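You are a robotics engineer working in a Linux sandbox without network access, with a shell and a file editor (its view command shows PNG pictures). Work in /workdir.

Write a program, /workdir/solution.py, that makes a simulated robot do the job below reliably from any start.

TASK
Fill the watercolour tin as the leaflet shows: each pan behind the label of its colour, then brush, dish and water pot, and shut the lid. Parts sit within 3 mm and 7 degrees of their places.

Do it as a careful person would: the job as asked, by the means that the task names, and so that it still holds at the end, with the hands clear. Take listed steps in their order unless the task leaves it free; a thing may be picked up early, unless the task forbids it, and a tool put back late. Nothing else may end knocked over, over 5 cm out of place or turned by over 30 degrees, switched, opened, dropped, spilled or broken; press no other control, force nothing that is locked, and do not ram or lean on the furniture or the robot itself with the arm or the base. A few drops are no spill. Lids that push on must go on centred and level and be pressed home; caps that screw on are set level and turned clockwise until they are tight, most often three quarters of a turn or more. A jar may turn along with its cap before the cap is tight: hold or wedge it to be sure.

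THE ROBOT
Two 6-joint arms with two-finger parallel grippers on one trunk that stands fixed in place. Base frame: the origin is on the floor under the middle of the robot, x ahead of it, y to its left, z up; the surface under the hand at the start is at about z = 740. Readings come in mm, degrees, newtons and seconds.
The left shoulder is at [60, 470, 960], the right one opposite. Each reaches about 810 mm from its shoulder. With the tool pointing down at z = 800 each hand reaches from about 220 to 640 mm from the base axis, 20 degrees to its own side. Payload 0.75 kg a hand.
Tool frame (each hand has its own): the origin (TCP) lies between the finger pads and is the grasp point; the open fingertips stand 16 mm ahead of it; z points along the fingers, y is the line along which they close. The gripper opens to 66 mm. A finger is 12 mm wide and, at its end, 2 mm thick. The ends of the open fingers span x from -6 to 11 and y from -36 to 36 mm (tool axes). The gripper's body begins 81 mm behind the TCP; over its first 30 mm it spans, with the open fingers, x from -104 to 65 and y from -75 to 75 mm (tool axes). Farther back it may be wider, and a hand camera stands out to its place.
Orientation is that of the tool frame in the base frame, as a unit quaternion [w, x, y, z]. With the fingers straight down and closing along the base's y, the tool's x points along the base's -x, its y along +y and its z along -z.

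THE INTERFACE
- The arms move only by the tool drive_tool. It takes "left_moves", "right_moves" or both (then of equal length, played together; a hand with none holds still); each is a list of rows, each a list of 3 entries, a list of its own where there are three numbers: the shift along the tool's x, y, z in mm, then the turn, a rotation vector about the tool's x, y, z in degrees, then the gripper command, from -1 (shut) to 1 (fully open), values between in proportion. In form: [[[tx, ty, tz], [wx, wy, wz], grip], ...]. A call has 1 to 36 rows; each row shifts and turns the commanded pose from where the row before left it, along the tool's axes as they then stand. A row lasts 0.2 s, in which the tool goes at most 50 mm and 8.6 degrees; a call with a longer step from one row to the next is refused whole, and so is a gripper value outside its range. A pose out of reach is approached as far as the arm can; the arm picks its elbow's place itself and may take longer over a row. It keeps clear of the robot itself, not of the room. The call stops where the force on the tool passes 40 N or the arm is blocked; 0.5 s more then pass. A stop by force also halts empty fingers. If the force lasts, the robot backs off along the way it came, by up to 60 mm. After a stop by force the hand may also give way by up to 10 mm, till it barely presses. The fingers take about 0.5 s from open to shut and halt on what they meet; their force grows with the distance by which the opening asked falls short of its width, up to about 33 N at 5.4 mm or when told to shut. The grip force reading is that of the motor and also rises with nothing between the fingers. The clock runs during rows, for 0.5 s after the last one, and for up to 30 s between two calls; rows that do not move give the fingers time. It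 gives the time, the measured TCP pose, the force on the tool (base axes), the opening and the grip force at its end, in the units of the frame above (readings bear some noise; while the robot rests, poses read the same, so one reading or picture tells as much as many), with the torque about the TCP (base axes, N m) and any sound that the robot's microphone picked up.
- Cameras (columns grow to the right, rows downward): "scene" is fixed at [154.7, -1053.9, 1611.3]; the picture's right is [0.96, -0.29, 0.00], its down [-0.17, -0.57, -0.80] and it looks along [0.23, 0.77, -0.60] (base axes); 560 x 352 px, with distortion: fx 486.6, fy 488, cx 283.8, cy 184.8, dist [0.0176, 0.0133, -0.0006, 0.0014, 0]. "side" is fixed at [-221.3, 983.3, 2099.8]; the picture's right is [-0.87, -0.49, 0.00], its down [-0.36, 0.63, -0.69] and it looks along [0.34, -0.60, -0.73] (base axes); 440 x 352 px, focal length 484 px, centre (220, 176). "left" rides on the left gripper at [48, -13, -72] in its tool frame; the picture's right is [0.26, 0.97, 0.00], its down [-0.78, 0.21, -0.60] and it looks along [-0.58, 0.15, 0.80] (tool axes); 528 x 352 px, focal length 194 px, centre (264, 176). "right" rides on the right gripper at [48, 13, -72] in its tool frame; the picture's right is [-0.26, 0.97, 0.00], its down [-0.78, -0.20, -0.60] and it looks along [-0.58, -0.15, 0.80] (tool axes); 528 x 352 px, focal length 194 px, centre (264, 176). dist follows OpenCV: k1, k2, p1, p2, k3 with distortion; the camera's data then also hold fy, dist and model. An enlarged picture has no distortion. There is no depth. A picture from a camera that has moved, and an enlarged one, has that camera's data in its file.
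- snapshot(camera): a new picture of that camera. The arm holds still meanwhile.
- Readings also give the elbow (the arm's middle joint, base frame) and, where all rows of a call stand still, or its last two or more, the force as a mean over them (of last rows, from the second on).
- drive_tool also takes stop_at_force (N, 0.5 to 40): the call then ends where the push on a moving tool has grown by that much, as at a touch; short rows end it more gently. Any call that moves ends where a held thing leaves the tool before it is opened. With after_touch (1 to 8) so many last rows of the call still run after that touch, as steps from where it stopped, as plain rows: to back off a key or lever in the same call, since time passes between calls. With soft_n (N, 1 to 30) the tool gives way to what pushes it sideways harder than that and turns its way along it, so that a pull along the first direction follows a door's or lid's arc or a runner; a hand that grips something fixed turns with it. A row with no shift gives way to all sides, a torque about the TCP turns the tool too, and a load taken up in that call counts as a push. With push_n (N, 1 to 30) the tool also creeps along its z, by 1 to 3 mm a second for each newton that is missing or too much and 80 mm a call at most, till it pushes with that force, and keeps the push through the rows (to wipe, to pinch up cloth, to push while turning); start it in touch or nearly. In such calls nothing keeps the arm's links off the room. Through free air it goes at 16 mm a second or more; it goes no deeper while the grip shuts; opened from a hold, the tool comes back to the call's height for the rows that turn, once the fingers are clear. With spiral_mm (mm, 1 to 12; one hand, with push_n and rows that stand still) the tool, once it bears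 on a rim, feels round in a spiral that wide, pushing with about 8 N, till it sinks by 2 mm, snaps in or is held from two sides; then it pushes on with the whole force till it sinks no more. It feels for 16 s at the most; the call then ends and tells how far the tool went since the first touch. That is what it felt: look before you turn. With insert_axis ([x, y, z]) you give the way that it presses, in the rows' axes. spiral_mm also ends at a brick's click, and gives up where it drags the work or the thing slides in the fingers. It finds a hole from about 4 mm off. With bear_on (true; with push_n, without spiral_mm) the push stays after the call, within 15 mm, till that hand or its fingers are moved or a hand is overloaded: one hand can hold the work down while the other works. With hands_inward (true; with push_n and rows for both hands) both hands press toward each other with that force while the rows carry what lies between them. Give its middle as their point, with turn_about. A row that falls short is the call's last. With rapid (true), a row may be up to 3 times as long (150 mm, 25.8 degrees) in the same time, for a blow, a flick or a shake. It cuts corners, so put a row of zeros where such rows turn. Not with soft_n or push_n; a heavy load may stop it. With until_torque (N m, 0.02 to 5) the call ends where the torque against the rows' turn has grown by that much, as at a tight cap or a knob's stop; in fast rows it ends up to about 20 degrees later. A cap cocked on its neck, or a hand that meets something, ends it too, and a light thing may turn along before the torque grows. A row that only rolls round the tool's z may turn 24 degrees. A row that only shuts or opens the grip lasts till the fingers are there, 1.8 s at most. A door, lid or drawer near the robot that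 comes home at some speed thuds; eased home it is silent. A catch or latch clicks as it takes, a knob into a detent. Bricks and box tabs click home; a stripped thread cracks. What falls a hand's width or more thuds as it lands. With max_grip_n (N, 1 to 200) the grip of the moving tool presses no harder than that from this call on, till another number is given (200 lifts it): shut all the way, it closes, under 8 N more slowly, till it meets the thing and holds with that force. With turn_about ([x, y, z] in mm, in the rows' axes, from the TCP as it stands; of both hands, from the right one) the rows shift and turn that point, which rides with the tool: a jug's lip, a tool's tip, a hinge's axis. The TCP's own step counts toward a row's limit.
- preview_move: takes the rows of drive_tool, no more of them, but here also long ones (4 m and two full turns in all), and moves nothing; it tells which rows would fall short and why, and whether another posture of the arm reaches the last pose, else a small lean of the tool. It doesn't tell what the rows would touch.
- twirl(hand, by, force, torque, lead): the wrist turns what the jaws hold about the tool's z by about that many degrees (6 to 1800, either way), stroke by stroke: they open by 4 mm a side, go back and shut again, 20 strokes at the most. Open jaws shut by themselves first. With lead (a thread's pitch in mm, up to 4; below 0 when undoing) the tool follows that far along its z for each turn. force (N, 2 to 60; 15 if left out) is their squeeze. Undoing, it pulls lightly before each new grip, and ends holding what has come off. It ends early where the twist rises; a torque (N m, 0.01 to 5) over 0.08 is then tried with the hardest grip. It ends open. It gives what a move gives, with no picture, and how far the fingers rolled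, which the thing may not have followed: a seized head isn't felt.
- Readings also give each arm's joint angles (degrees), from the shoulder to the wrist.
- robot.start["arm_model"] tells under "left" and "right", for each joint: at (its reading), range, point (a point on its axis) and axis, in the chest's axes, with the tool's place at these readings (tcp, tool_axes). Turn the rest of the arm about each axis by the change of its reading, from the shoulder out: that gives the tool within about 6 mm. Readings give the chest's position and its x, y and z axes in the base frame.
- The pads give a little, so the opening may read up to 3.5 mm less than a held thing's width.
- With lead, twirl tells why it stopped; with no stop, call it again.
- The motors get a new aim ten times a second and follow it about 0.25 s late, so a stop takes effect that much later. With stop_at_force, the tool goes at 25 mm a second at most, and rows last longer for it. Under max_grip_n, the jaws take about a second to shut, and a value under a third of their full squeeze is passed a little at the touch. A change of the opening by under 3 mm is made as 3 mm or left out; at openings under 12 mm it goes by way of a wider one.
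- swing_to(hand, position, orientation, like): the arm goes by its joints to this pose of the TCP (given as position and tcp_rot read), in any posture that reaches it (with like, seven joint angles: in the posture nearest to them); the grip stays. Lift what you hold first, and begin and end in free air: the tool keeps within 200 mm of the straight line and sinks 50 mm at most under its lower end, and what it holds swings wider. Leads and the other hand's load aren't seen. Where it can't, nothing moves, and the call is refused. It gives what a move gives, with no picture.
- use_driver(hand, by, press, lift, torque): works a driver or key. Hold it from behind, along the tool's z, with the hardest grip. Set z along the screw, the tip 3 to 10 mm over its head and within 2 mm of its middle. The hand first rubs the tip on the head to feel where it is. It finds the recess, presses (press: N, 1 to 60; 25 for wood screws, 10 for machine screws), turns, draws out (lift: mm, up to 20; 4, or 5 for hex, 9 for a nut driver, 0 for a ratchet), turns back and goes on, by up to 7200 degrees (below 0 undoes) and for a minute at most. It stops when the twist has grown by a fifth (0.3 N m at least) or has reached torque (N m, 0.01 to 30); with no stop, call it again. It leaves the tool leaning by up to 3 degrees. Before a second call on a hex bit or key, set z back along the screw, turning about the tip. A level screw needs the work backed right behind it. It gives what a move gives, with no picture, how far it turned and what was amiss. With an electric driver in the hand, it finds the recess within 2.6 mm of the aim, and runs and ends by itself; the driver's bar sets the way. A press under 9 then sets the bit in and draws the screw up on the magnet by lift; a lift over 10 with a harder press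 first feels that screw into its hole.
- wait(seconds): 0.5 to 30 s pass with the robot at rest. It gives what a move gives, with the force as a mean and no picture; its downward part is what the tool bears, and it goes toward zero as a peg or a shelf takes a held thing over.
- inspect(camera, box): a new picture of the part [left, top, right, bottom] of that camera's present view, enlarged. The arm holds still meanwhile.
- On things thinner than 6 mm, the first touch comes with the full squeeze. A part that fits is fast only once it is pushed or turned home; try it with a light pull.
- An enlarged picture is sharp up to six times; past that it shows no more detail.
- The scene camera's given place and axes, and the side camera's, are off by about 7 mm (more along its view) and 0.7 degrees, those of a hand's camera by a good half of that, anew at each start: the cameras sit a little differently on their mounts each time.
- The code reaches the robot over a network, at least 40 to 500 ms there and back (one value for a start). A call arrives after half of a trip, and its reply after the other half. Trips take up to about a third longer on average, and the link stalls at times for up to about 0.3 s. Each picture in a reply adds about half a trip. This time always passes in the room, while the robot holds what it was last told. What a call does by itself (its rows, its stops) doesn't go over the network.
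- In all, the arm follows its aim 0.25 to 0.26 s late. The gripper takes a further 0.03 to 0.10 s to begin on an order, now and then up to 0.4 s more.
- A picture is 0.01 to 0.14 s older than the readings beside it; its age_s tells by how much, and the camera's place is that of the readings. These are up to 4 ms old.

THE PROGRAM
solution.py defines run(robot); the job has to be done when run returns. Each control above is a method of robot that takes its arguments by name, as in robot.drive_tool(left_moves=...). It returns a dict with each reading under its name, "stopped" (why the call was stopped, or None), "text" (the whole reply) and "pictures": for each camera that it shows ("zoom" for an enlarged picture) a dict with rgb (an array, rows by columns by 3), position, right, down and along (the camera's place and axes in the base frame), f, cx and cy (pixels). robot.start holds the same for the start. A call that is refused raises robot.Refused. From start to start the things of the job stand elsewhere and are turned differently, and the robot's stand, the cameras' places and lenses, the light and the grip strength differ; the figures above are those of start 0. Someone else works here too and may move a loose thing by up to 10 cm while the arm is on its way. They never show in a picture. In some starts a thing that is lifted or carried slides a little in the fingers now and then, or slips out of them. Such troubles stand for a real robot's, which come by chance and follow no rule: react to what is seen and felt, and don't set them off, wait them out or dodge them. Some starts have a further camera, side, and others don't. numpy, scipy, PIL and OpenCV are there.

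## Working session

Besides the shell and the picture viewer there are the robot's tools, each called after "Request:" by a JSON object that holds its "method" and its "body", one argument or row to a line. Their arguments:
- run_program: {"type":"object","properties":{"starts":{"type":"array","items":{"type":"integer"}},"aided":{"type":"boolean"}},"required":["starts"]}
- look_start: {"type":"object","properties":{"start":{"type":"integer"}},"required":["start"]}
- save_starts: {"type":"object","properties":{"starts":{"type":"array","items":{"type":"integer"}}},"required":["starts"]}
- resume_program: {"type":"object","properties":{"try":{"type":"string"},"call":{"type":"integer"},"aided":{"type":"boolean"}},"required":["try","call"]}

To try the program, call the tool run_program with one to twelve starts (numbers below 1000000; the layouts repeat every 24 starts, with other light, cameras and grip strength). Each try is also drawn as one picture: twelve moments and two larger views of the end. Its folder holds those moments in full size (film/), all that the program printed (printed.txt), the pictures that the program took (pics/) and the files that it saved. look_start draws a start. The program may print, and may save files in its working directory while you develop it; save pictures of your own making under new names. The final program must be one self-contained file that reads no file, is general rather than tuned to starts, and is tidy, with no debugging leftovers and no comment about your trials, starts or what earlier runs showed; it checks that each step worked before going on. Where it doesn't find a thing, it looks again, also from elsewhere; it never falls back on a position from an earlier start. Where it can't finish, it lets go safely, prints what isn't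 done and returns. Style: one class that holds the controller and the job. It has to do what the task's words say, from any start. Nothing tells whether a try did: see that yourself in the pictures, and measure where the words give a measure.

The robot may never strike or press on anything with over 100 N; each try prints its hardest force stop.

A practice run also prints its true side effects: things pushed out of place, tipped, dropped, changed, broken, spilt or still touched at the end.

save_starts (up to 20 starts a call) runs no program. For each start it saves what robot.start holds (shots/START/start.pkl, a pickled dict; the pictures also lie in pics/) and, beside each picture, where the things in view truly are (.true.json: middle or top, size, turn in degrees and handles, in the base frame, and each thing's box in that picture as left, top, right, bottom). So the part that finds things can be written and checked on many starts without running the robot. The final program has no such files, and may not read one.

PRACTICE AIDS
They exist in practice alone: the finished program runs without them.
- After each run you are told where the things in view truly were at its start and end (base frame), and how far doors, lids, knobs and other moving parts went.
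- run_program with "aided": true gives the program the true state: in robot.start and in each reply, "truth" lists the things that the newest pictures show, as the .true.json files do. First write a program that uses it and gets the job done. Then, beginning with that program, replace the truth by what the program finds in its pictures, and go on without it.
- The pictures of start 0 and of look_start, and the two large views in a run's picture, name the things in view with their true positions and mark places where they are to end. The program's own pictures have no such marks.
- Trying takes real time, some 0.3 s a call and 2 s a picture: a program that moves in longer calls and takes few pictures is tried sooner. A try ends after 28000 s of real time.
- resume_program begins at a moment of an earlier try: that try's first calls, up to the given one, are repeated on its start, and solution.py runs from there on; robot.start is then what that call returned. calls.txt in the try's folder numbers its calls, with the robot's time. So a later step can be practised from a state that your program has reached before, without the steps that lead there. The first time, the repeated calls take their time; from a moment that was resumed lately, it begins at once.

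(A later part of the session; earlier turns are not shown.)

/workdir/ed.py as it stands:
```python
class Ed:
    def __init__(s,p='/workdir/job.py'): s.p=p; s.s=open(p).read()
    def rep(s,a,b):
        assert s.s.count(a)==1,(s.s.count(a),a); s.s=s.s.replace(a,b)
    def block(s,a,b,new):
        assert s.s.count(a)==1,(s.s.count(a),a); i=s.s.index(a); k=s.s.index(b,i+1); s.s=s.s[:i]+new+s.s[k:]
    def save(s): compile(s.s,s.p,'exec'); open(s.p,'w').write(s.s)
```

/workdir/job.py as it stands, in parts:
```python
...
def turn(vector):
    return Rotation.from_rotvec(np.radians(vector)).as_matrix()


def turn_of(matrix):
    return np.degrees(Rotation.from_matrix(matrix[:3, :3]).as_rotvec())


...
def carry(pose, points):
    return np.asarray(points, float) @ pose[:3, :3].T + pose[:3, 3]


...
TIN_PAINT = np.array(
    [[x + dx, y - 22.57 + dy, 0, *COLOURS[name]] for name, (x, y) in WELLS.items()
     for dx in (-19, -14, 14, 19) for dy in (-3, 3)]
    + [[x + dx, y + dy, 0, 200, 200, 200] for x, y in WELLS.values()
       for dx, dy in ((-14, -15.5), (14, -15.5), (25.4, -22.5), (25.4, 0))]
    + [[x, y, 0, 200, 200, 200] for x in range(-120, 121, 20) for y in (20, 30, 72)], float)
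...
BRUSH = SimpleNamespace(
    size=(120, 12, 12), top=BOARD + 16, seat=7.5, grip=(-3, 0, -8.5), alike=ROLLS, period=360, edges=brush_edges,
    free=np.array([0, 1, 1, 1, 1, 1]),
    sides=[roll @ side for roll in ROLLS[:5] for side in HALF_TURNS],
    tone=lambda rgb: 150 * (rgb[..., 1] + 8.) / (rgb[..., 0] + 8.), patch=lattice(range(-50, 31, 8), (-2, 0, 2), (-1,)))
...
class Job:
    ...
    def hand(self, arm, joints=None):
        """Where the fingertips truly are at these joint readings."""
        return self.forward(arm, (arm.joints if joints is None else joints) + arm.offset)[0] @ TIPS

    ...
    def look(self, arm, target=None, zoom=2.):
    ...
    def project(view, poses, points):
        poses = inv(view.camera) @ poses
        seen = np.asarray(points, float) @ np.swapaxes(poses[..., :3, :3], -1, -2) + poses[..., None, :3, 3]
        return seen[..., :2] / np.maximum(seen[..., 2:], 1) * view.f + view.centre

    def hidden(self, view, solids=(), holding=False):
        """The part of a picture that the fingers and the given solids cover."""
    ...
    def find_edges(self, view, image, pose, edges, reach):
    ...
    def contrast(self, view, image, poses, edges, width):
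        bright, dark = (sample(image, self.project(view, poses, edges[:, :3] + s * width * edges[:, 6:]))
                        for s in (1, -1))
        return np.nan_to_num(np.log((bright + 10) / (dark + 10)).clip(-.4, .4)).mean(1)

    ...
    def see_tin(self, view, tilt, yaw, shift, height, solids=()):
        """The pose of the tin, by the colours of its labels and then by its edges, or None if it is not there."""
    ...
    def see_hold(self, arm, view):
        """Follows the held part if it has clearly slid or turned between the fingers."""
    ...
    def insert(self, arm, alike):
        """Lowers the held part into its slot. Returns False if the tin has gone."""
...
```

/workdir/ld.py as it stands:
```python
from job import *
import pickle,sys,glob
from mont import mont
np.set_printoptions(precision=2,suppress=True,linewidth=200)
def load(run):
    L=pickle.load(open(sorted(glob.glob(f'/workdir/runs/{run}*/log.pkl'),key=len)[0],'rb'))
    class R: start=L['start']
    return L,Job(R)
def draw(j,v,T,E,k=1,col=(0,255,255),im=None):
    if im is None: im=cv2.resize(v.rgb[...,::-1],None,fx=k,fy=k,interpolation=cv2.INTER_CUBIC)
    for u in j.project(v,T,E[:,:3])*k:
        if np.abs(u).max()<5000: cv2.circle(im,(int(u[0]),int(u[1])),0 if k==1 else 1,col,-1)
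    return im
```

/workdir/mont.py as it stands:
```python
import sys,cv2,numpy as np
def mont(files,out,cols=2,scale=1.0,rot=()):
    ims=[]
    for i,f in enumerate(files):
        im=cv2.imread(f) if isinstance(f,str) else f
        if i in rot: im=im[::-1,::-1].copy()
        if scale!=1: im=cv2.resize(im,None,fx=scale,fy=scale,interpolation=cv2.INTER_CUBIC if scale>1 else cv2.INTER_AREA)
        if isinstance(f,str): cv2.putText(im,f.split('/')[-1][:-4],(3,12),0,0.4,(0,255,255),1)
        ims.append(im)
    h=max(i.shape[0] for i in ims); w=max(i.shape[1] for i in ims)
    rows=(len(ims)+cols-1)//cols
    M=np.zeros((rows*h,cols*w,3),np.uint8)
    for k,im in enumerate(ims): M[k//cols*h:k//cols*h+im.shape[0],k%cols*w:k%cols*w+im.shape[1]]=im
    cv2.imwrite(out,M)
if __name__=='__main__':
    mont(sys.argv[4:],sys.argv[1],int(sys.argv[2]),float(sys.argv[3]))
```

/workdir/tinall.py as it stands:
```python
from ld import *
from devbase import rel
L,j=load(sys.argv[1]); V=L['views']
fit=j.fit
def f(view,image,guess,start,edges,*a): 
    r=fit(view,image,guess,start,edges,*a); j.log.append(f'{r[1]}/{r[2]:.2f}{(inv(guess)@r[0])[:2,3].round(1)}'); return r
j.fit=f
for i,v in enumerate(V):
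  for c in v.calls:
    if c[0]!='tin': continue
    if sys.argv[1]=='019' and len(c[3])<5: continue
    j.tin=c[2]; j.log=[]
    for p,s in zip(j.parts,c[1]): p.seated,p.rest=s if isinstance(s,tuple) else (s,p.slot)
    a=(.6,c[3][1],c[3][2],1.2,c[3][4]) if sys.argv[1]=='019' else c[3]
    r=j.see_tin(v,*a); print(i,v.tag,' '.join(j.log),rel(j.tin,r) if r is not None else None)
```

```bash
cd /workdir && cat > /tmp/e.py <<'EOF'
from ed import Ed
e=Ed()
e.rep('''def level(place, yaw):''','''def frames(vectors):
    """Poses from rows of three turns and three shifts."""
    poses = np.tile(np.eye(4), (len(vectors), 1, 1))
    poses[:, :3, :3], poses[:, :3, 3] = turn(vectors[:, :3]), vectors[:, 3:]
    return poses


def level(place, yaw):''')
e.block('    def fit(self','    def contrast(self','''    def fit(self, view, image, guess, start, edges, reaches, spread):
        """Lays an edge model on a picture. Returns its pose and how many, and what share, of its points fit."""
        if len(edges) < 12:
            return start, 0, 0.
        x = np.r_[turn_of(inv(guess) @ start), (inv(guess) @ start)[:3, 3]]
        for reach in reaches:
            at, normal, found = self.find_edges(view, image, guess @ frames(x[None])[0], edges, reach)
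            for _ in range(8):
                pixels = self.project(view, guess @ frames(x + .01 * np.eye(7, 6, -1)), edges[found, :3])
                misses, *nudged = ((pixels - at[found]) * normal[found]).sum(2)
                slopes = (nudged - misses) / .01
                weighted = slopes / (1 + (misses / max(reach / 5, .4)) ** 2)
                x -= np.linalg.solve(weighted @ slopes.T + np.diag(spread ** -2.), weighted @ misses + x / spread ** 2)
        hits = int((np.abs(misses) < 1.3).sum())
        return guess @ frames(x[None])[0], hits, hits / len(edges)

''')
e.rep('''        def poses(xs):
            shifts = np.tile(np.eye(4), (len(xs), 1, 1))
            shifts[:, :3, :3], shifts[:, :3, 3] = turn(xs[:, :3]), xs[:, 3:]
            return pose @ shifts

''','')
e.rep('''np.concatenate([score(poses(xs[first:first + 4000])) for first in range(0, len(xs), 4000)])''','''np.concatenate([score(pose @ frames(xs[i:i + 4000])) for i in range(0, len(xs), 4000)])''')
e.rep('return poses(best[:1])[0], scores.max()','return pose @ frames(best)[0], scores.max()')
e.rep('''        view = self.look(arm, carry(self.hand(arm), [15, 0, 0]), 1.4)
        self.see_hold(arm, view)
        tin = self.see_tin(view, .6,''','''        self.see_hold(arm)
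        tin = self.see_tin(self.look(arm), .6,''')
e.rep('''        self.see_hold(arm, self.look(arm, self.hand(arm)[:3, 3], 1.5 if kind is BRUSH else 2))''','''        self.see_hold(arm)''')
e.rep('''    def see_hold(self, arm, view):''','''    def see_hold(self, arm):''')
e.rep('''        kind, guess = arm.part.kind, view.hand @ arm.hold
''','''        kind = arm.part.kind
        view = self.look(arm, self.hand(arm)[:3, 3], 1.4 if kind is BRUSH else 2)
        guess = view.hand @ arm.hold
''')
e.rep('Measures the held part and the tin in one picture.','Measures the held part and the tin.')
e.rep("product(range(-120, 121, 30), (-112, -128), (0, 30, -30))","product(range(-120, 121, 30), (-118, -134), (0, 30, -30))")
e.rep("- .1 * (y + 112), spot))","- .1 * (y + 118), spot))")
e.save()
EOF
python /tmp/e.py; sed -i 's/^for i,v in enumerate(V):/for i,v in list(enumerate(V))[slice(*map(int,sys.argv[2:]))]:/' tinall.py; python tinall.py 019 0 135 | cut -c1-150 | awk 'NR%3==0'
```

```text
19 blue see_both 180/0.92[0.4 1.1] 179/0.93[0.4 1.1] 178/0.93[0.4 1.1] [0.4 1.  0.5] [ 0.  -0.1 -0. ]
25 teal see_both 231/0.92[-1.1 -0.5] 230/0.91[-1.1 -0.5] 230/0.93[-1.1 -0.5] [-1.2 -0.2 -0.5] [-0.3  0.3  0.2]
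28 teal see_both 205/0.90[ 0.4 -0.7] 211/0.90[ 0.4 -0.7] 206/0.90[ 0.3 -0.7] [ 0.3 -0.4  0.1] [0.1 0.  0.2]
34 green see_both 76/0.30[ 1.3 -0.2] 237/0.97[  2.4 -13.6] 236/0.99[  2.4 -13.6] [  2.6 -13.5  -0.8] [-0.4  0.5 -0.5]
37 green release 337/0.97[-1. -0.] 331/0.97[-1. -0.] 331/0.97[-1. -0.] [-1.1 -0.7 -7.5] [-4.8 -2.4  0.9]
57 yellow release 312/0.96[0.5 0.2] 310/0.97[0.4 0.2] 317/0.97[0.5 0.1] [0.4 0.3 0.6] [-0.  -0.   0.1]
63 orange see_both 214/0.88[ 0.4 -0.2] 220/0.88[ 0.4 -0.2] 214/0.89[ 0.4 -0.2] [ 0.4 -0.3 -0.2] [ 0. -0. -0.]
66 orange see_both 213/0.89[0.7 0.7] 216/0.86[0.7 0.6] 214/0.89[0.7 0.6] [0.8 0.4 0.1] [ 0.1 -0.  -0.2]
69 orange see_both 213/0.87[0.5 0.3] 219/0.86[0.5 0.3] 210/0.87[0.4 0.3] [ 0.4  0.3 -0.1] [0.1 0.  0. ]
72 orange see_both 223/0.88[ 0.  -0.1] 226/0.87[-0.1 -0.1] 212/0.85[-0.  -0.1] [ 0.  -0.2 -0.4] [ 0.3 -0.1 -0. ]
75 orange see_both 202/0.92[1.6 1.2] 204/0.89[1.6 1.2] 203/0.91[1.6 1.2] [ 1.6  1.1 -0.3] [ 0.3 -0.1 -0. ]
78 orange see_both 181/0.82[1.  1.4] 176/0.81[1.  1.4] 174/0.81[1.  1.4] [1.  1.4 0.2] [ 0.5 -0.3 -0. ]
81 orange see_both 210/0.80[0.7 0.4] 221/0.86[0.8 0.3] 223/0.87[0.8 0.3] [0.7 0.6 0.5] [ 0.4 -0.4  0.3]
84 orange release 455/0.93[0.8 0. ] 456/0.93[0.7 0.1] 455/0.93[0.8 0. ] [ 0.7  0.3 -0.2] [ 0.3 -0.3  0.2]
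90 red release 316/0.94[ 0.4 -0. ] 309/0.93[0.3 0. ] 316/0.94[ 0.4 -0. ] [ 0.3  0.1 -0.4] [ 0.2 -0.2  0.3]
96 pink see_both 153/0.88[0.1 0.8] 155/0.87[0.1 0.8] 152/0.88[0.1 0.8] [0.1 0.8 0.2] [ 0.1 -0.   0. ]
102 pink see_both 222/0.91[0.3 0.2] 216/0.89[0.3 0.2] 222/0.91[0.3 0.2] [0.3 0.2 0. ] [ 0.1 -0.1  0. ]
108 purple see_both 201/0.96[-0.1 -0.2] 199/0.97[-0.1 -0.2] 195/0.97[-0.1 -0.2] [-0.1 -0.3 -0.1] [ 0.2 -0.   0. ]
111 purple see_both 150/0.93[ 0.2 -0.2] 150/0.93[ 0.2 -0.1] 151/0.93[ 0.2 -0.2] [ 0.1 -0.2 -0.2] [ 0.1 -0.1  0. ]
117 brush see_both 42/0.89[-0.8 -0.5] 36/0.62[-5.6 -0.5] 39/0.78[-1.7 -0.5] [-0.7 -0.6  0.1] [ 1.3 -0.1 -0.2]
120 brush see_both 80/0.92[ 0.4 -0.4] 25/0.31[-2.7  4.6] 74/0.84[-4.4 -0.5] [ 0.4 -0.5  0.4] [ 0.7 -0.1 -0.2]
123 brush see_both 54/0.93[-0.1 -0.5] 21/0.40[-3.3  3.3] 52/0.91[-0.1 -0.5] [-0.1 -0.6  0.4] [ 0.6 -0.1 -0.1]
126 brush see_both 44/0.88[ 0.4 -0.6] 36/0.75[-4.5 -0.6] 42/0.82[-0.5 -0.6] [-0.5 -0.7  0.1] [ 0.5 -0.1 -0.1]
129 brush see_both 49/0.91[-0.2 -0.5] 40/0.77[-5.  -0.5] 43/0.77[-1.1 -0.5] [-1.1 -0.5  0. ] [ 0.7  0.  -0. ]
132 brush see_both 67/0.87[-0.4 -0.5] 49/0.70[-3.4 -0.6] 69/0.90[-0.5 -0.6] [-0.3 -1.2 -6.6] [-3.5 -0.2 -0.3]
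```

Request:
{"method": "run_program", "body": {
  "starts": [9,3],
  "aided": true
}}

```text
start 9: the program ran to its end; ended at 934 s after 553 calls; force stops 0; side effects: travel dish is still touched; picture: runs/026_start9/film.png
truly, at the start (base frame, mm): watercolour tin middle [416.0, -57.0, 747.0], turned -94.0 degrees; teal refill pan middle [371.0, 243.0, 756.0], turned -80.0 degrees; red refill pan middle [387.0, 160.0, 756.0], turned -80.0 degrees; white refill pan middle [432.0, 254.0, 756.0], turned -80.0 degrees; yellow refill pan middle [443.0, 187.0, 756.0], turned 122.0 degrees; brown refill pan middle [493.0, 265.0, 756.0], turned -80.0 degrees; pink refill pan middle [509.0, 183.0, 756.0], turned -80.0 degrees; blue refill pan middle [554.0, 276.0, 756.0], turned -80.0 degrees; orange refill pan middle [569.0, 194.0, 756.0], turned -80.0 degrees; green refill pan middle [379.0, -289.0, 756.0], turned -86.0 degrees; purple refill pan middle [385.0, -373.0, 756.0], turned -86.0 degrees; travel brush middle [567.0, -313.0, 760.0], turned 5.0 degrees; small blue dish middle [461.0, -263.0, 756.0], turned -57.0 degrees; little water pot middle [485.0, -367.0, 758.0], turned 144.0 degrees; pan board middle [470.0, 218.0, 744.0], turned -80.0 degrees; watercolour tin lid middle [561.0, -66.0, 802.0], turned to 135.0 degrees (shut 0.0, open 135.0)
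truly, at the end (base frame, mm): watercolour tin middle [418.0, -60.0, 747.0], turned -93.0 degrees; teal refill pan middle [419.0, -9.0, 751.0], turned -93.0 degrees; red refill pan middle [372.0, -58.0, 751.0], turned -93.0 degrees; white refill pan middle [411.0, -161.0, 751.0], turned -93.0 degrees; yellow refill pan middle [378.0, 44.0, 751.0], turned 87.0 degrees; brown refill pan middle [413.0, -111.0, 751.0], turned -93.0 degrees; pink refill pan middle [369.0, -108.0, 751.0], turned -93.0 degrees; blue refill pan middle [422.0, 42.0, 751.0], turned -93.0 degrees; orange refill pan middle [374.0, -7.0, 751.0], turned -93.0 degrees; green refill pan middle [417.0, -60.0, 751.0], turned -93.0 degrees; purple refill pan middle [366.0, -159.0, 751.0], turned -94.0 degrees; travel brush middle [473.0, -2.0, 753.0], turned -3.0 degrees; small blue dish middle [334.0, -61.0, 968.0], turned -79.0 degrees; little water pot middle [485.0, -367.0, 758.0], turned 144.0 degrees; folded yellow t-shirt middle [431.0, 511.0, 792.0], turned -90.0 degrees; folded yellow t-shirt middle [437.0, 505.0, 771.0], turned -89.0 degrees
truly, parts that move: watercolour tin lid turns from 0 (shut) to 135 (open) degrees: 135 at the start, 135 to 135 on the way, 135 at the end
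dish: it could not be brought to its place
dish: it could not be brought to its place
dish: it could not be brought to its place
not seated: ['dish', 'pot'] shut False real 536s cpu 67s

start 3: the program ran to its end; ended at 868 s after 568 calls; force stops 0; side effects: travel dish is still touched; picture: runs/026_start3/film.png
truly, at the start (base frame, mm): watercolour tin middle [425.0, -3.0, 747.0], turned -100.0 degrees; teal refill pan middle [393.0, 298.0, 756.0], turned -87.0 degrees; red refill pan middle [398.0, 214.0, 756.0], turned -87.0 degrees; white refill pan middle [446.0, 299.0, 756.0], turned 98.0 degrees; yellow refill pan middle [460.0, 218.0, 756.0], turned -87.0 degrees; brown refill pan middle [517.0, 305.0, 756.0], turned -87.0 degrees; pink refill pan middle [522.0, 221.0, 756.0], turned -87.0 degrees; blue refill pan middle [579.0, 309.0, 756.0], turned -87.0 degrees; orange refill pan middle [580.0, 242.0, 756.0], turned 10.0 degrees; green refill pan middle [373.0, -216.0, 756.0], turned -93.0 degrees; purple refill pan middle [369.0, -300.0, 756.0], turned -93.0 degrees; travel brush middle [557.0, -262.0, 760.0], turned -2.0 degrees; small blue dish middle [471.0, -208.0, 756.0], turned 155.0 degrees; little water pot middle [457.0, -304.0, 758.0], turned -93.0 degrees; pan board middle [488.0, 261.0, 744.0], turned -87.0 degrees; watercolour tin lid middle [569.0, -30.0, 802.0], turned to 135.0 degrees (shut 0.0, open 135.0)
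truly, at the end (base frame, mm): watercolour tin middle [420.0, 2.0, 747.0], turned -99.0 degrees; teal refill pan middle [426.0, 52.0, 751.0], turned -99.0 degrees; red refill pan middle [375.0, 10.0, 751.0], turned -99.0 degrees; white refill pan middle [403.0, -97.0, 751.0], turned 81.0 degrees; yellow refill pan middle [390.0, 110.0, 751.0], turned -100.0 degrees; brown refill pan middle [411.0, -47.0, 751.0], turned -99.0 degrees; pink refill pan middle [366.0, -40.0, 751.0], turned -100.0 degrees; blue refill pan middle [435.0, 103.0, 751.0], turned -99.0 degrees; orange refill pan middle [382.0, 60.0, 751.0], turned 81.0 degrees; green refill pan middle [419.0, 2.0, 751.0], turned -99.0 degrees; purple refill pan middle [358.0, -90.0, 751.0], turned -99.0 degrees; travel brush middle [481.0, 51.0, 753.0], turned -9.0 degrees; small blue dish middle [329.0, -11.0, 969.0], turned 95.0 degrees; little water pot middle [456.0, -304.0, 758.0], turned -93.0 degrees; folded yellow t-shirt middle [431.0, 561.0, 792.0], turned -90.0 degrees; folded yellow t-shirt middle [437.0, 555.0, 771.0], turned -89.0 degrees
truly, parts that move: watercolour tin lid turns from 0 (shut) to 135 (open) degrees: 135 at the start, 135 to 135 on the way, 135 at the end
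dish: it could not be brought to its place
dish: it could not be brought to its place
dish: it could not be brought to its place
not seated: ['dish', 'pot'] shut False real 517s cpu 63s
```

```bash
cd /workdir && grep -E "HOME|TROUBLE|lower|INSTALL" runs/026_start9/trace.txt | cut -c1-260 | head -50; grep -A32 "INSTALL dish" runs/026_start9/trace.txt | head -40 | cut -c1-200
```

```text
[34 v15 71s] INSTALL blue
[58 v22 109s]   lower -0.2 (-0.1 -0.5 0.3|1) (0.5 -0.7 2.6|2) (1.2 -0.9 0.8|2) (0.4 -0.7 2.0|2) (-0.6 0.5 -0.4|2) (-0.8 0.7 0.5|3) (-0.1 0.1 1.0|4) (0.0 0.1 3.3|9)
[62 v23 116s]  HOME blue [-0.   0.2 -0.1] [-0.1 -0.3  0.2] TRUE [421.0, 44.0, 751.0] tilt 0 off [ 0.7 -0.3] dyaw 1.0 tin [416.0, -57.0] -94.0
[62 v23 116s] INSTALL teal
[84 v30 150s]   lower 3.2 (0.4 0.1 -0.5|2) (-1.0 1.2 -1.5|3) (-1.2 0.2 -1.8|2) (-0.4 0.1 0.5|2) (0.4 -0.5 1.6|6) (0.5 -0.8 4.2|10)
[88 v31 156s]  HOME teal [-0.  -0.1 -0.3] [-0.1 -0.5  0.4] TRUE [417.0, -6.0, 751.0] tilt 0 off [-0.  -0.8] dyaw 1.0 tin [416.0, -57.0] -94.0
[88 v31 156s] INSTALL green
[119 v41 214s]   lower -0.1 (0.4 0.2 0.9|3) (0.7 0.7 0.9|3) (0.3 -0.3 0.1|2) (0.9 0.7 -0.2|2) (0.2 0.5 0.4|2) (0.1 -0.5 0.9|4) (0.1 -0.4 3.4|8) (0.2 -0.4 3.4|11)
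[123 v42 219s]  HOME green [ 0.4  0.6 -0.2] [ 0.   0.1 -0. ] TRUE [415.0, -58.0, 751.0] tilt 0 off [1.1 0.9] dyaw 1.0 tin [416.0, -57.0] -94.0
[123 v42 219s] INSTALL brown
[141 v48 256s] INSTALL brown
[166 v55 297s]   lower 2.0 (0.4 0.7 0.1|2) (-0.5 -0.6 -0.7|1) (1.1 0.7 0.4|2) (-0.3 0.5 -0.4|2) (-1.2 -0.1 0.1|3) (-0.5 0.2 0.9|4) (-0.4 0.3 2.0|5) (-0.1 0.5 4.2|16)
[170 v56 303s]  HOME brown [ 0.1 -0.1 -0.3] [-0.   0.1  0.7] TRUE [411.0, -108.0, 751.0] tilt 0 off [0.3 0.4] dyaw 1.0 tin [416.0, -57.0] -94.0
[170 v56 303s] INSTALL white
[188 v62 340s] INSTALL white
[213 v69 381s]   lower -0.0 (0.3 -0.7 -1.8|1) (-1.2 -1.3 -1.2|2) (0.6 0.6 1.1|3) (0.6 0.2 0.8|2) (0.3 0.9 0.8|2) (-0.2 0.3 0.4|2) (-0.2 0.1 2.3|5) (0.3 0.5 3.5|7)
[217 v70 386s]  HOME white [-0.4  0.5  0.3] [ 0.1 -0.1 -0. ] TRUE [408.0, -158.0, 751.0] tilt 0 off [-0.5  0.9] dyaw 0.0 tin [416.0, -57.0] -94.0
[217 v70 386s] INSTALL yellow
[241 v77 426s]   lower 1.1 (-0.7 1.5 -4.3|2) (1.1 -1.0 1.0|3) (0.6 -0.3 -0.4|2) (0.3 -0.5 0.3|2) (1.5 -2.3 1.2|3) (2.0 -2.9 3.0|10) (2.0 -2.9 4.6|12)
[245 v78 432s]  HOME yellow [0.5 0.5 0.4] [ 0.2  0.6 -0. ] TRUE [378.0, 45.0, 751.0] tilt 0 off [0.8 0.6] dyaw 0.0 tin [417.0, -59.0] -94.0
[245 v78 432s] INSTALL orange
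[268 v85 467s]   lower 1.2 (2.0 -1.6 1.8|2) (0.7 -0.8 -0.7|2) (0.0 1.3 -2.8|2) (-0.9 1.0 -0.4|3) (-0.6 0.1 1.0|2) (0.5 -0.9 1.7|3) (1.2 -2.1 4.2|5)
[272 v86 473s]  HOME orange [ 0.6 -0.5 -0.3] [-0.2 -0.4  0.1] TRUE [374.0, -7.0, 751.0] tilt 0 off [0.3 0.1] dyaw 0.0 tin [418.0, -60.0] -93.0
[272 v86 473s] INSTALL red
[295 v93 507s]   lower 0.3 (-1.1 2.6 -3.1|1) (-0.1 1.4 0.7|0) (-0.8 -0.1 0.9|3) (-0.2 -0.5 -0.8|2) (-0.2 -0.2 -1.1|4) (0.1 -0.6 2.4|8) (0.4 -0.8 3.8|10)
[299 v94 513s]  HOME red [0.5 0.3 0.2] [ 0.  -0.1 -0. ] TRUE [372.0, -58.0, 751.0] tilt 0 off [0.4 0.8] dyaw 0.0 tin [418.0, -60.0] -93.0
[299 v94 513s] INSTALL pink
[316 v100 544s] INSTALL pink
[343 v107 587s]   lower 0.5 (1.5 -0.4 0.1|2) (2.5 0.4 1.5|2) (0.9 -1.1 -0.0|1) (0.8 -0.4 0.4|2) (0.3 0.1 0.6|3) (0.2 -0.0 0.4|3) (-0.3 -0.2 0.9|3) (0.2 0.2 1.4|3) (0.8 0.8 3.8|12) (0.7 0.7 4.0|11)
[347 v108 592s]  HOME pink [-0.3  0.6  0.2] [ 0.1 -0.3  0.1] TRUE [369.0, -108.0, 751.0] tilt 0 off [-0.4  0.4] dyaw 0.0 tin [418.0, -60.0] -93.0
[347 v108 592s] INSTALL purple
[371 v115 628s]   lower 1.5 (0.2 1.0 0.5|1) (0.7 -0.4 0.5|2) (-0.9 -0.5 -0.2|2) (-0.7 -0.3 0.0|2) (0.6 0.6 -1.0|2) (-0.1 0.3 1.2|7) (0.0 0.3 3.5|11) (0.1 0.4 5.0|15)
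[375 v116 634s]  HOME purple [ 0.2  0.2 -0.5] [-0.1  0.2 -0.2] TRUE [366.0, -159.0, 751.0] tilt 0 off [-0.2  0.1] dyaw -1.0 tin [418.0, -60.0] -93.0
[375 v116 634s] INSTALL brush
[398 v123 671s]   lower 0.6 (-1.4 0.0 -0.4|2) (-0.9 -1.2 -0.5|2) (-0.6 -1.0 0.2|3) (0.2 -0.3 -1.5|2) (0.8 0.9 1.2|11) (0.7 0.8 3.8|7) (0.8 0.9 4.1|10)
[402 v124 677s]  NOT HOME brush [-0.3 -0.2  1. ] [-0.   2.6  0.1] TRUE [473.0, -2.0, 753.0] tilt 90 off [-0.7  0.1] dyaw 0.0 tin [418.0, -60.0] -93.0
[404 v125 680s]  HOME brush [-0.3 -0.1  1. ] [-0.   1.4  0.3] TRUE [473.0, -2.0, 753.0] tilt 90 off [-0.7  0.1] dyaw 0.0 tin [418.0, -60.0] -93.0
[404 v125 680s] INSTALL dish
[457 v153 770s] TROUBLE it could not be brought to its place 43.3
[459 v153 774s] INSTALL dish
[504 v178 850s] TROUBLE it could not be brought to its place 43.3
[506 v178 854s] INSTALL dish
[551 v203 929s] TROUBLE it could not be brought to its place 43.3
[404 v125 680s] INSTALL dish
[404 v125 680s]  plan 0 11.5 ('right', 0, 90) True 0.0s
[406 v126 684s]   part confirm 96 1.0 0.4 [-1.2  0.3 -0. ] [0.  0.  2.6] z762.0
[407 v126 688s]   ease fetch z769.5 [ 0.2 -0.3 -1.1] [-4.4, -2.5, -2.0] 
[408 v127 688s]   part confirm 96 1.0 0.4 [-0.1  0.4  0.1] [0.  0.  0.1] z762.0
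[409 v127 692s]   ease fetch z754.5 [-0.1  0.2 -0.1] [-5.7, -1.7, -0.3] 
[412 v128 695s]   part fetch 51 0.53 0.33 [-0. -0.  0.] [ 0. -0.  0.] z791.2
[412 v128 695s]   part see_hold 95 0.99 0.33 [-0.1  1.3  0.1] [ 0.7 -0.  -0.1] z791.3
[412 v128 695s]   part see_hold 95 0.99 0.36 [-0.1  1.3  0.1] [ 0.7 -0.  -0.1] z791.3
[414 v129 699s]   part see_both 58 0.6 0.2 [ 0.  -0.1  0. ] [ 0. -0. -0.] z801.8
[414 v129 699s]   part see_hold 58 0.6 0.21 [ 0.  -0.1 -0.1] [ 0.2 -0.  -0. ] z801.7
[414 v129 699s]   part see_hold 58 0.6 0.3 [ 0.  -0.1 -0.1] [ 0.3 -0.  -0. ] z801.7
[415 v130 699s]   tin see_both OK 307 0.98 0.33 [-0.1 -0.2 -0.1] [-0.2  0.1 -0.1] z750.1 tilt0.2
[417 v130 705s]   ease insert z768.1 [-0.8 -1.2 -2.8] [-1.7, -1.1, 0.6] 
[418 v131 705s]   part see_both 87 0.91 0.28 [-0. -0.  0.] [-0. -0. -0.] z773.1
[419 v132 705s]   tin see_both FAIL 87 0.91 0.48  z765.4 tilt0.4
[421 v133 709s]   tin survey_tin OK 155 0.88 0.26 [ 1.7  1.3 -0.6] [ 0.1 -0.   0. ] z749.5 tilt0.1
[423 v134 714s]   part see_both 59 0.61 0.21 [-0. -0.  0.] [ 0. -0. -0.] z798.6
[423 v134 714s]   part see_hold 61 0.64 0.21 [-0.  -0.2  0. ] [-1.4 -0.  -0. ] z798.6
[423 v134 714s]   part see_hold 60 0.62 0.3 [ 0.  -0.2 -0.1] [-1.4 -0.  -0. ] z798.5
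[424 v135 714s]   tin see_both OK 311 0.98 0.34 [-1.9 -1.1  0.7] [-0.1  0.1 -0. ] z750.2 tilt0.2
[426 v135 720s]   ease insert z768.2 [ 0.5  1.4 -0.1] [5.7, 3.8, -0.3] 
[427 v136 720s]   part see_both 86 0.9 0.19 [-0. -0. -0.] [ 0. -0. -0.] z775.8
[428 v137 720s]   tin see_both FAIL 86 0.9 0.47  z768.1 tilt0.5
[430 v138 725s]   tin survey_tin OK 152 0.85 0.25 [ 1.6  0.9 -0.7] [ 0.2 -0.1  0. ] z749.5 tilt0.0
[432 v139 729s]   part see_both 59 0.61 0.21 [ 0. -0.  0.] [ 0. -0. -0.] z798.8
[432 v139 729s]   part see_hold 58 0.6 0.21 [ 0.  -0.1 -0.1] [-0.2 -0.  -0. ] z798.7
[432 v139 729s]   part see_hold 59 0.61 0.3 [ 0.  -0.  -0.1] [ 0.5 -0.  -0. ] z798.6
[433 v140 729s]   tin see_both OK 311 0.98 0.36 [-1.7 -1.1  0.6] [-0.2  0.1 -0. ] z750.1 tilt0.2
[435 v140 736s]   ease insert z768.1 [-1.3  0.6 -0.9] [-6.8, -5.0, -0.5] 
[436 v141 736s]   part see_both 90 0.94 0.24 [-0.  0. -0.] [ 0. -0. -0.] z774.9
[437 v142 736s]   tin see_both FAIL 90 0.94 0.48  z767.2 tilt0.1
[439 v143 740s]   tin survey_tin OK 161 0.89 0.25 [ 1.4  1.8 -0.6] [ 0.1 -0.1  0.1] z749.6 tilt0.1
--
[459 v153 774s] INSTALL dish
[461 v154 777s]   part see_both 58 0.6 0.21 [-0. -0. -0.] [ 0. -0. -0.] z799.5
[461 v154 777s]   part see_hold 58 0.6 0.21 [-0.   0.  -0.1] [ 0.9 -0.  -0. ] z799.3
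[461 v154 777s]   part see_hold 58 0.6 0.3 [-0.   0.  -0.1] [ 0.9 -0.  -0. ] z799.3
[462 v155 777s]   tin see_both OK 307 0.99 0.37 [-1.4 -1.6  0.7] [-0.1  0.   0. ] z750.2 tilt0.2
[464 v155 783s]   ease insert z768.2 [0.1 0.5 0.2] [-5.0, -3.6, -0.3] 
```

```bash
cd /workdir && ls runs/026_start9; cat show.py; cat > /tmp/v.py <<'EOF'
import sys; sys.path.insert(0,'/workdir')
from ld import *
L,j=load('026_start9'); V=L['views']; ims=[]
for i in (128,129,131,132,124,125):
    v=V[i]; im=cv2.resize(v.rgb[...,::-1],None,fx=1.3,fy=1.3,interpolation=cv2.INTER_CUBIC)
    for c in v.calls:
        if c[0]=='tin': draw(j,v,c[2],TIN_PAINT,1.3,(255,0,255),im)
    for T,E in v.fits[-1:]: draw(j,v,T,E,1.3,(0,255,255),im)
    ims.append(im)
mont(ims,'pics/m.png',2,1)
EOF
python /tmp/v.py
```

```text
calls.txt
film
film.png
log.pkl
pics
printed.txt
solution.py
trace.txt
from ld import *
def show(L,j,idx,cols=3,out='pics/m.png',scale=1):
    ims=[]
    for i in idx:
        v=L['views'][i]; im=v.rgb[...,::-1].copy()
        for k,(p,e) in enumerate(getattr(v,'fits',[])):
            if len(e): draw(j,v,p,e,im=im,col=[(0,255,255),(0,0,255),(255,0,255),(255,255,0)][k%4])
        cv2.putText(im,f'{i} {v.tag}',(4,14),0,.5,(0,255,255)); ims.append(im)
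    mont(ims,out,cols,scale)
if __name__=='__main__':
    L,j=load(sys.argv[1]); idx=[int(a) for a in sys.argv[2:]]; show(L,j,idx,3 if len(idx)!=4 else 2)
```

View /workdir/pics/m.png

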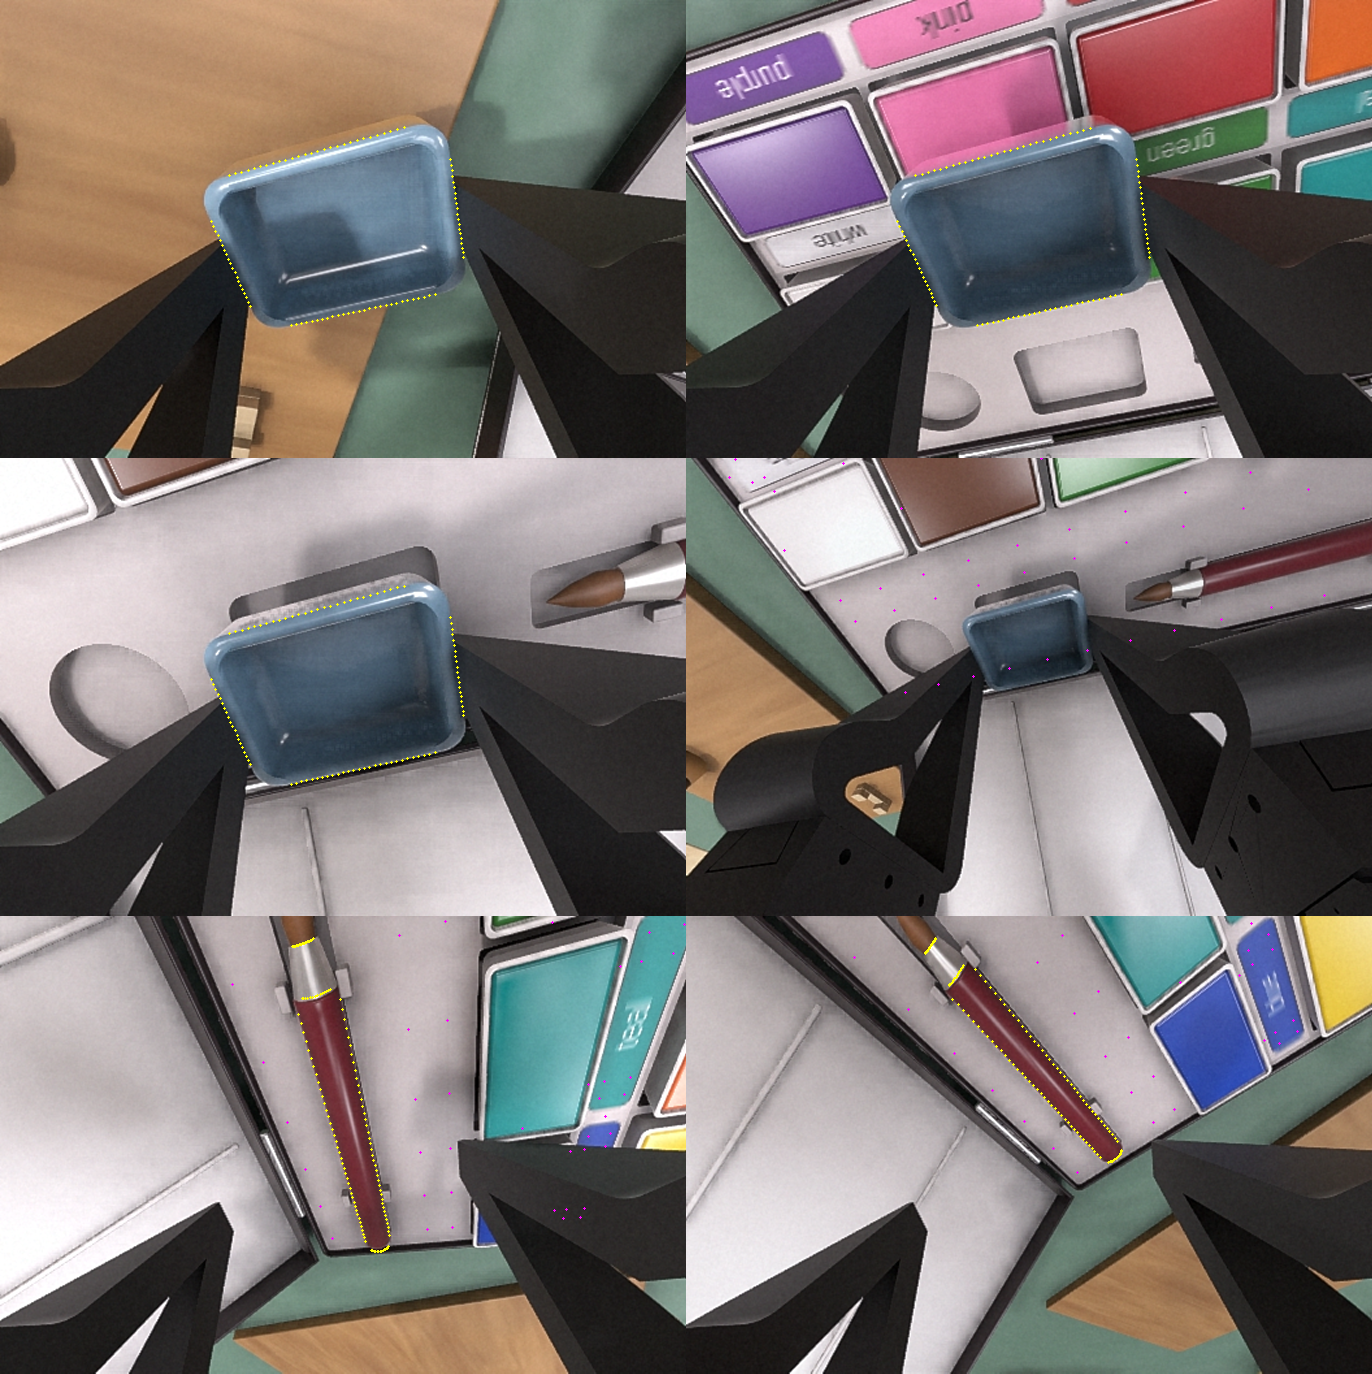

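```bash
cd /workdir && ls runs/026_start9/film | tail -5; ls shots/9/pics; python - <<'EOF'
import json
t=json.load(open('/workdir/shots/9/pics/000_scene.true.json'))
print(type(t))
for x in (t if isinstance(t,list) else t.get('things',t)):
    s=json.dumps(x)
    if any(k in s for k in ('brush','tin','dish','pot','blue')): print(s[:600])
EOF
```

```text
07_436s.png
08_600s.png
09_702s.png
10_823s.png
11_934s.png
000_left.json
000_left.png
000_left.true.json
000_right.json
000_right.png
000_right.true.json
000_scene.json
000_scene.png
000_scene.true.json
000_side.json
000_side.png
000_side.true.json
<class 'dict'>
{"name": "watercolour tin", "centre": [416.0, -57.0, 747.0], "size": [262.0, 158.0, 14.0], "yaw": -94.0, "tilt": 0, "foot_top_z": [740.0, 754.0], "box": [227, 160, 319, 252]}
{"name": "blue refill pan", "centre": [554.0, 276.0, 756.0], "size": [47.0, 28.0, 14.0], "yaw": -80.0, "tilt": 0, "foot_top_z": [749.0, 763.0], "box": [283, 107, 299, 120]}
{"name": "travel brush", "centre": [567.0, -313.0, 760.0], "size": [12.0, 12.0, 120.0], "yaw": 5.0, "tilt": 90, "foot_top_z": [754.0, 766.0], "box": [365, 246, 400, 298]}
{"name": "small blue dish", "centre": [461.0, -263.0, 756.0], "size": [44.0, 34.0, 15.0], "yaw": -57.0, "tilt": 0, "foot_top_z": [749.0, 764.0], "box": [304, 251, 332, 276]}
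{"name": "little water pot", "centre": [485.0, -367.0, 758.0], "size": [32.0, 32.0, 19.0], "yaw": 144.0, "tilt": 0, "foot_top_z": [749.0, 768.0], "box": [340, 295, 360, 317]}
{"name": "watercolour tin lid", "centre": [561.0, -66.0, 802.0], "handles": [[615.0, -70.0, 865.0]], "moves": "turns", "axis": [0.06, 1.0, 0.0], "pivot": [496.0, -62.0, 754.0], "now": 135.0, "shut_open": [0.0, 135.0], "box": [293, 113, 386, 238]}
```

View /workdir/runs/026_start9/film.png

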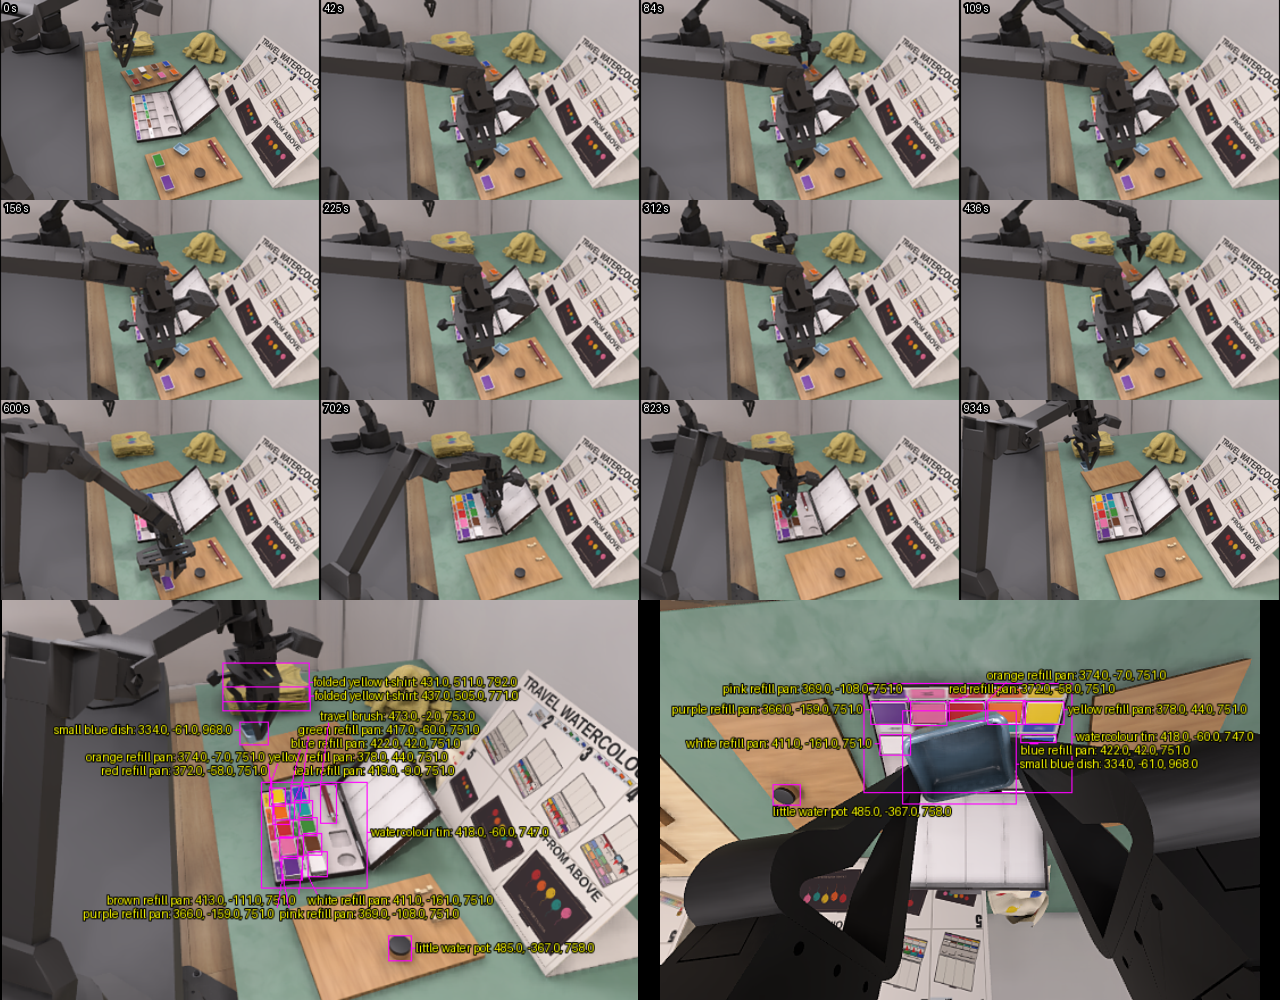

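```bash
cd /workdir && cat > /tmp/v.py <<'EOF'
import sys; sys.path.insert(0,'/workdir')
from ld import *
L,j=load('026_start9'); V=L['views']; out=[]
for i,v in enumerate(V[:126]):
    for c in v.calls:
        if c[0]=='tin' and c[5] is not None:
            for x in (-22,-100):
                p=carry(c[5],[x,51.8,0]); u=j.project(v,np.eye(4),[p])[0]; d=norm(p-v.camera[:3,3])
                if 30<u[0]<500 and 30<u[1]<320 and not j.hidden(v,c[3][4] if len(c[3])>4 else ())[int(u[1]),int(u[0])]: out.append((v.f/d,i,u,x))
out.sort(key=lambda o:-o[0]); ims=[]
for s,i,u,x in out[:12]:
    r=int(s*14); im=cv2.getRectSubPix(V[i].rgb,(2*r,2*r),tuple(map(float,u)))
    im=cv2.resize(im[...,::-1],(300,300),interpolation=cv2.INTER_CUBIC); cv2.putText(im,f'{i} {x} {s:.1f}',(4,14),0,.5,(0,255,255)); ims.append(im)
mont(ims,'pics/m.png',4,1)
EOF
python /tmp/v.py
```

```text
(no output)
```

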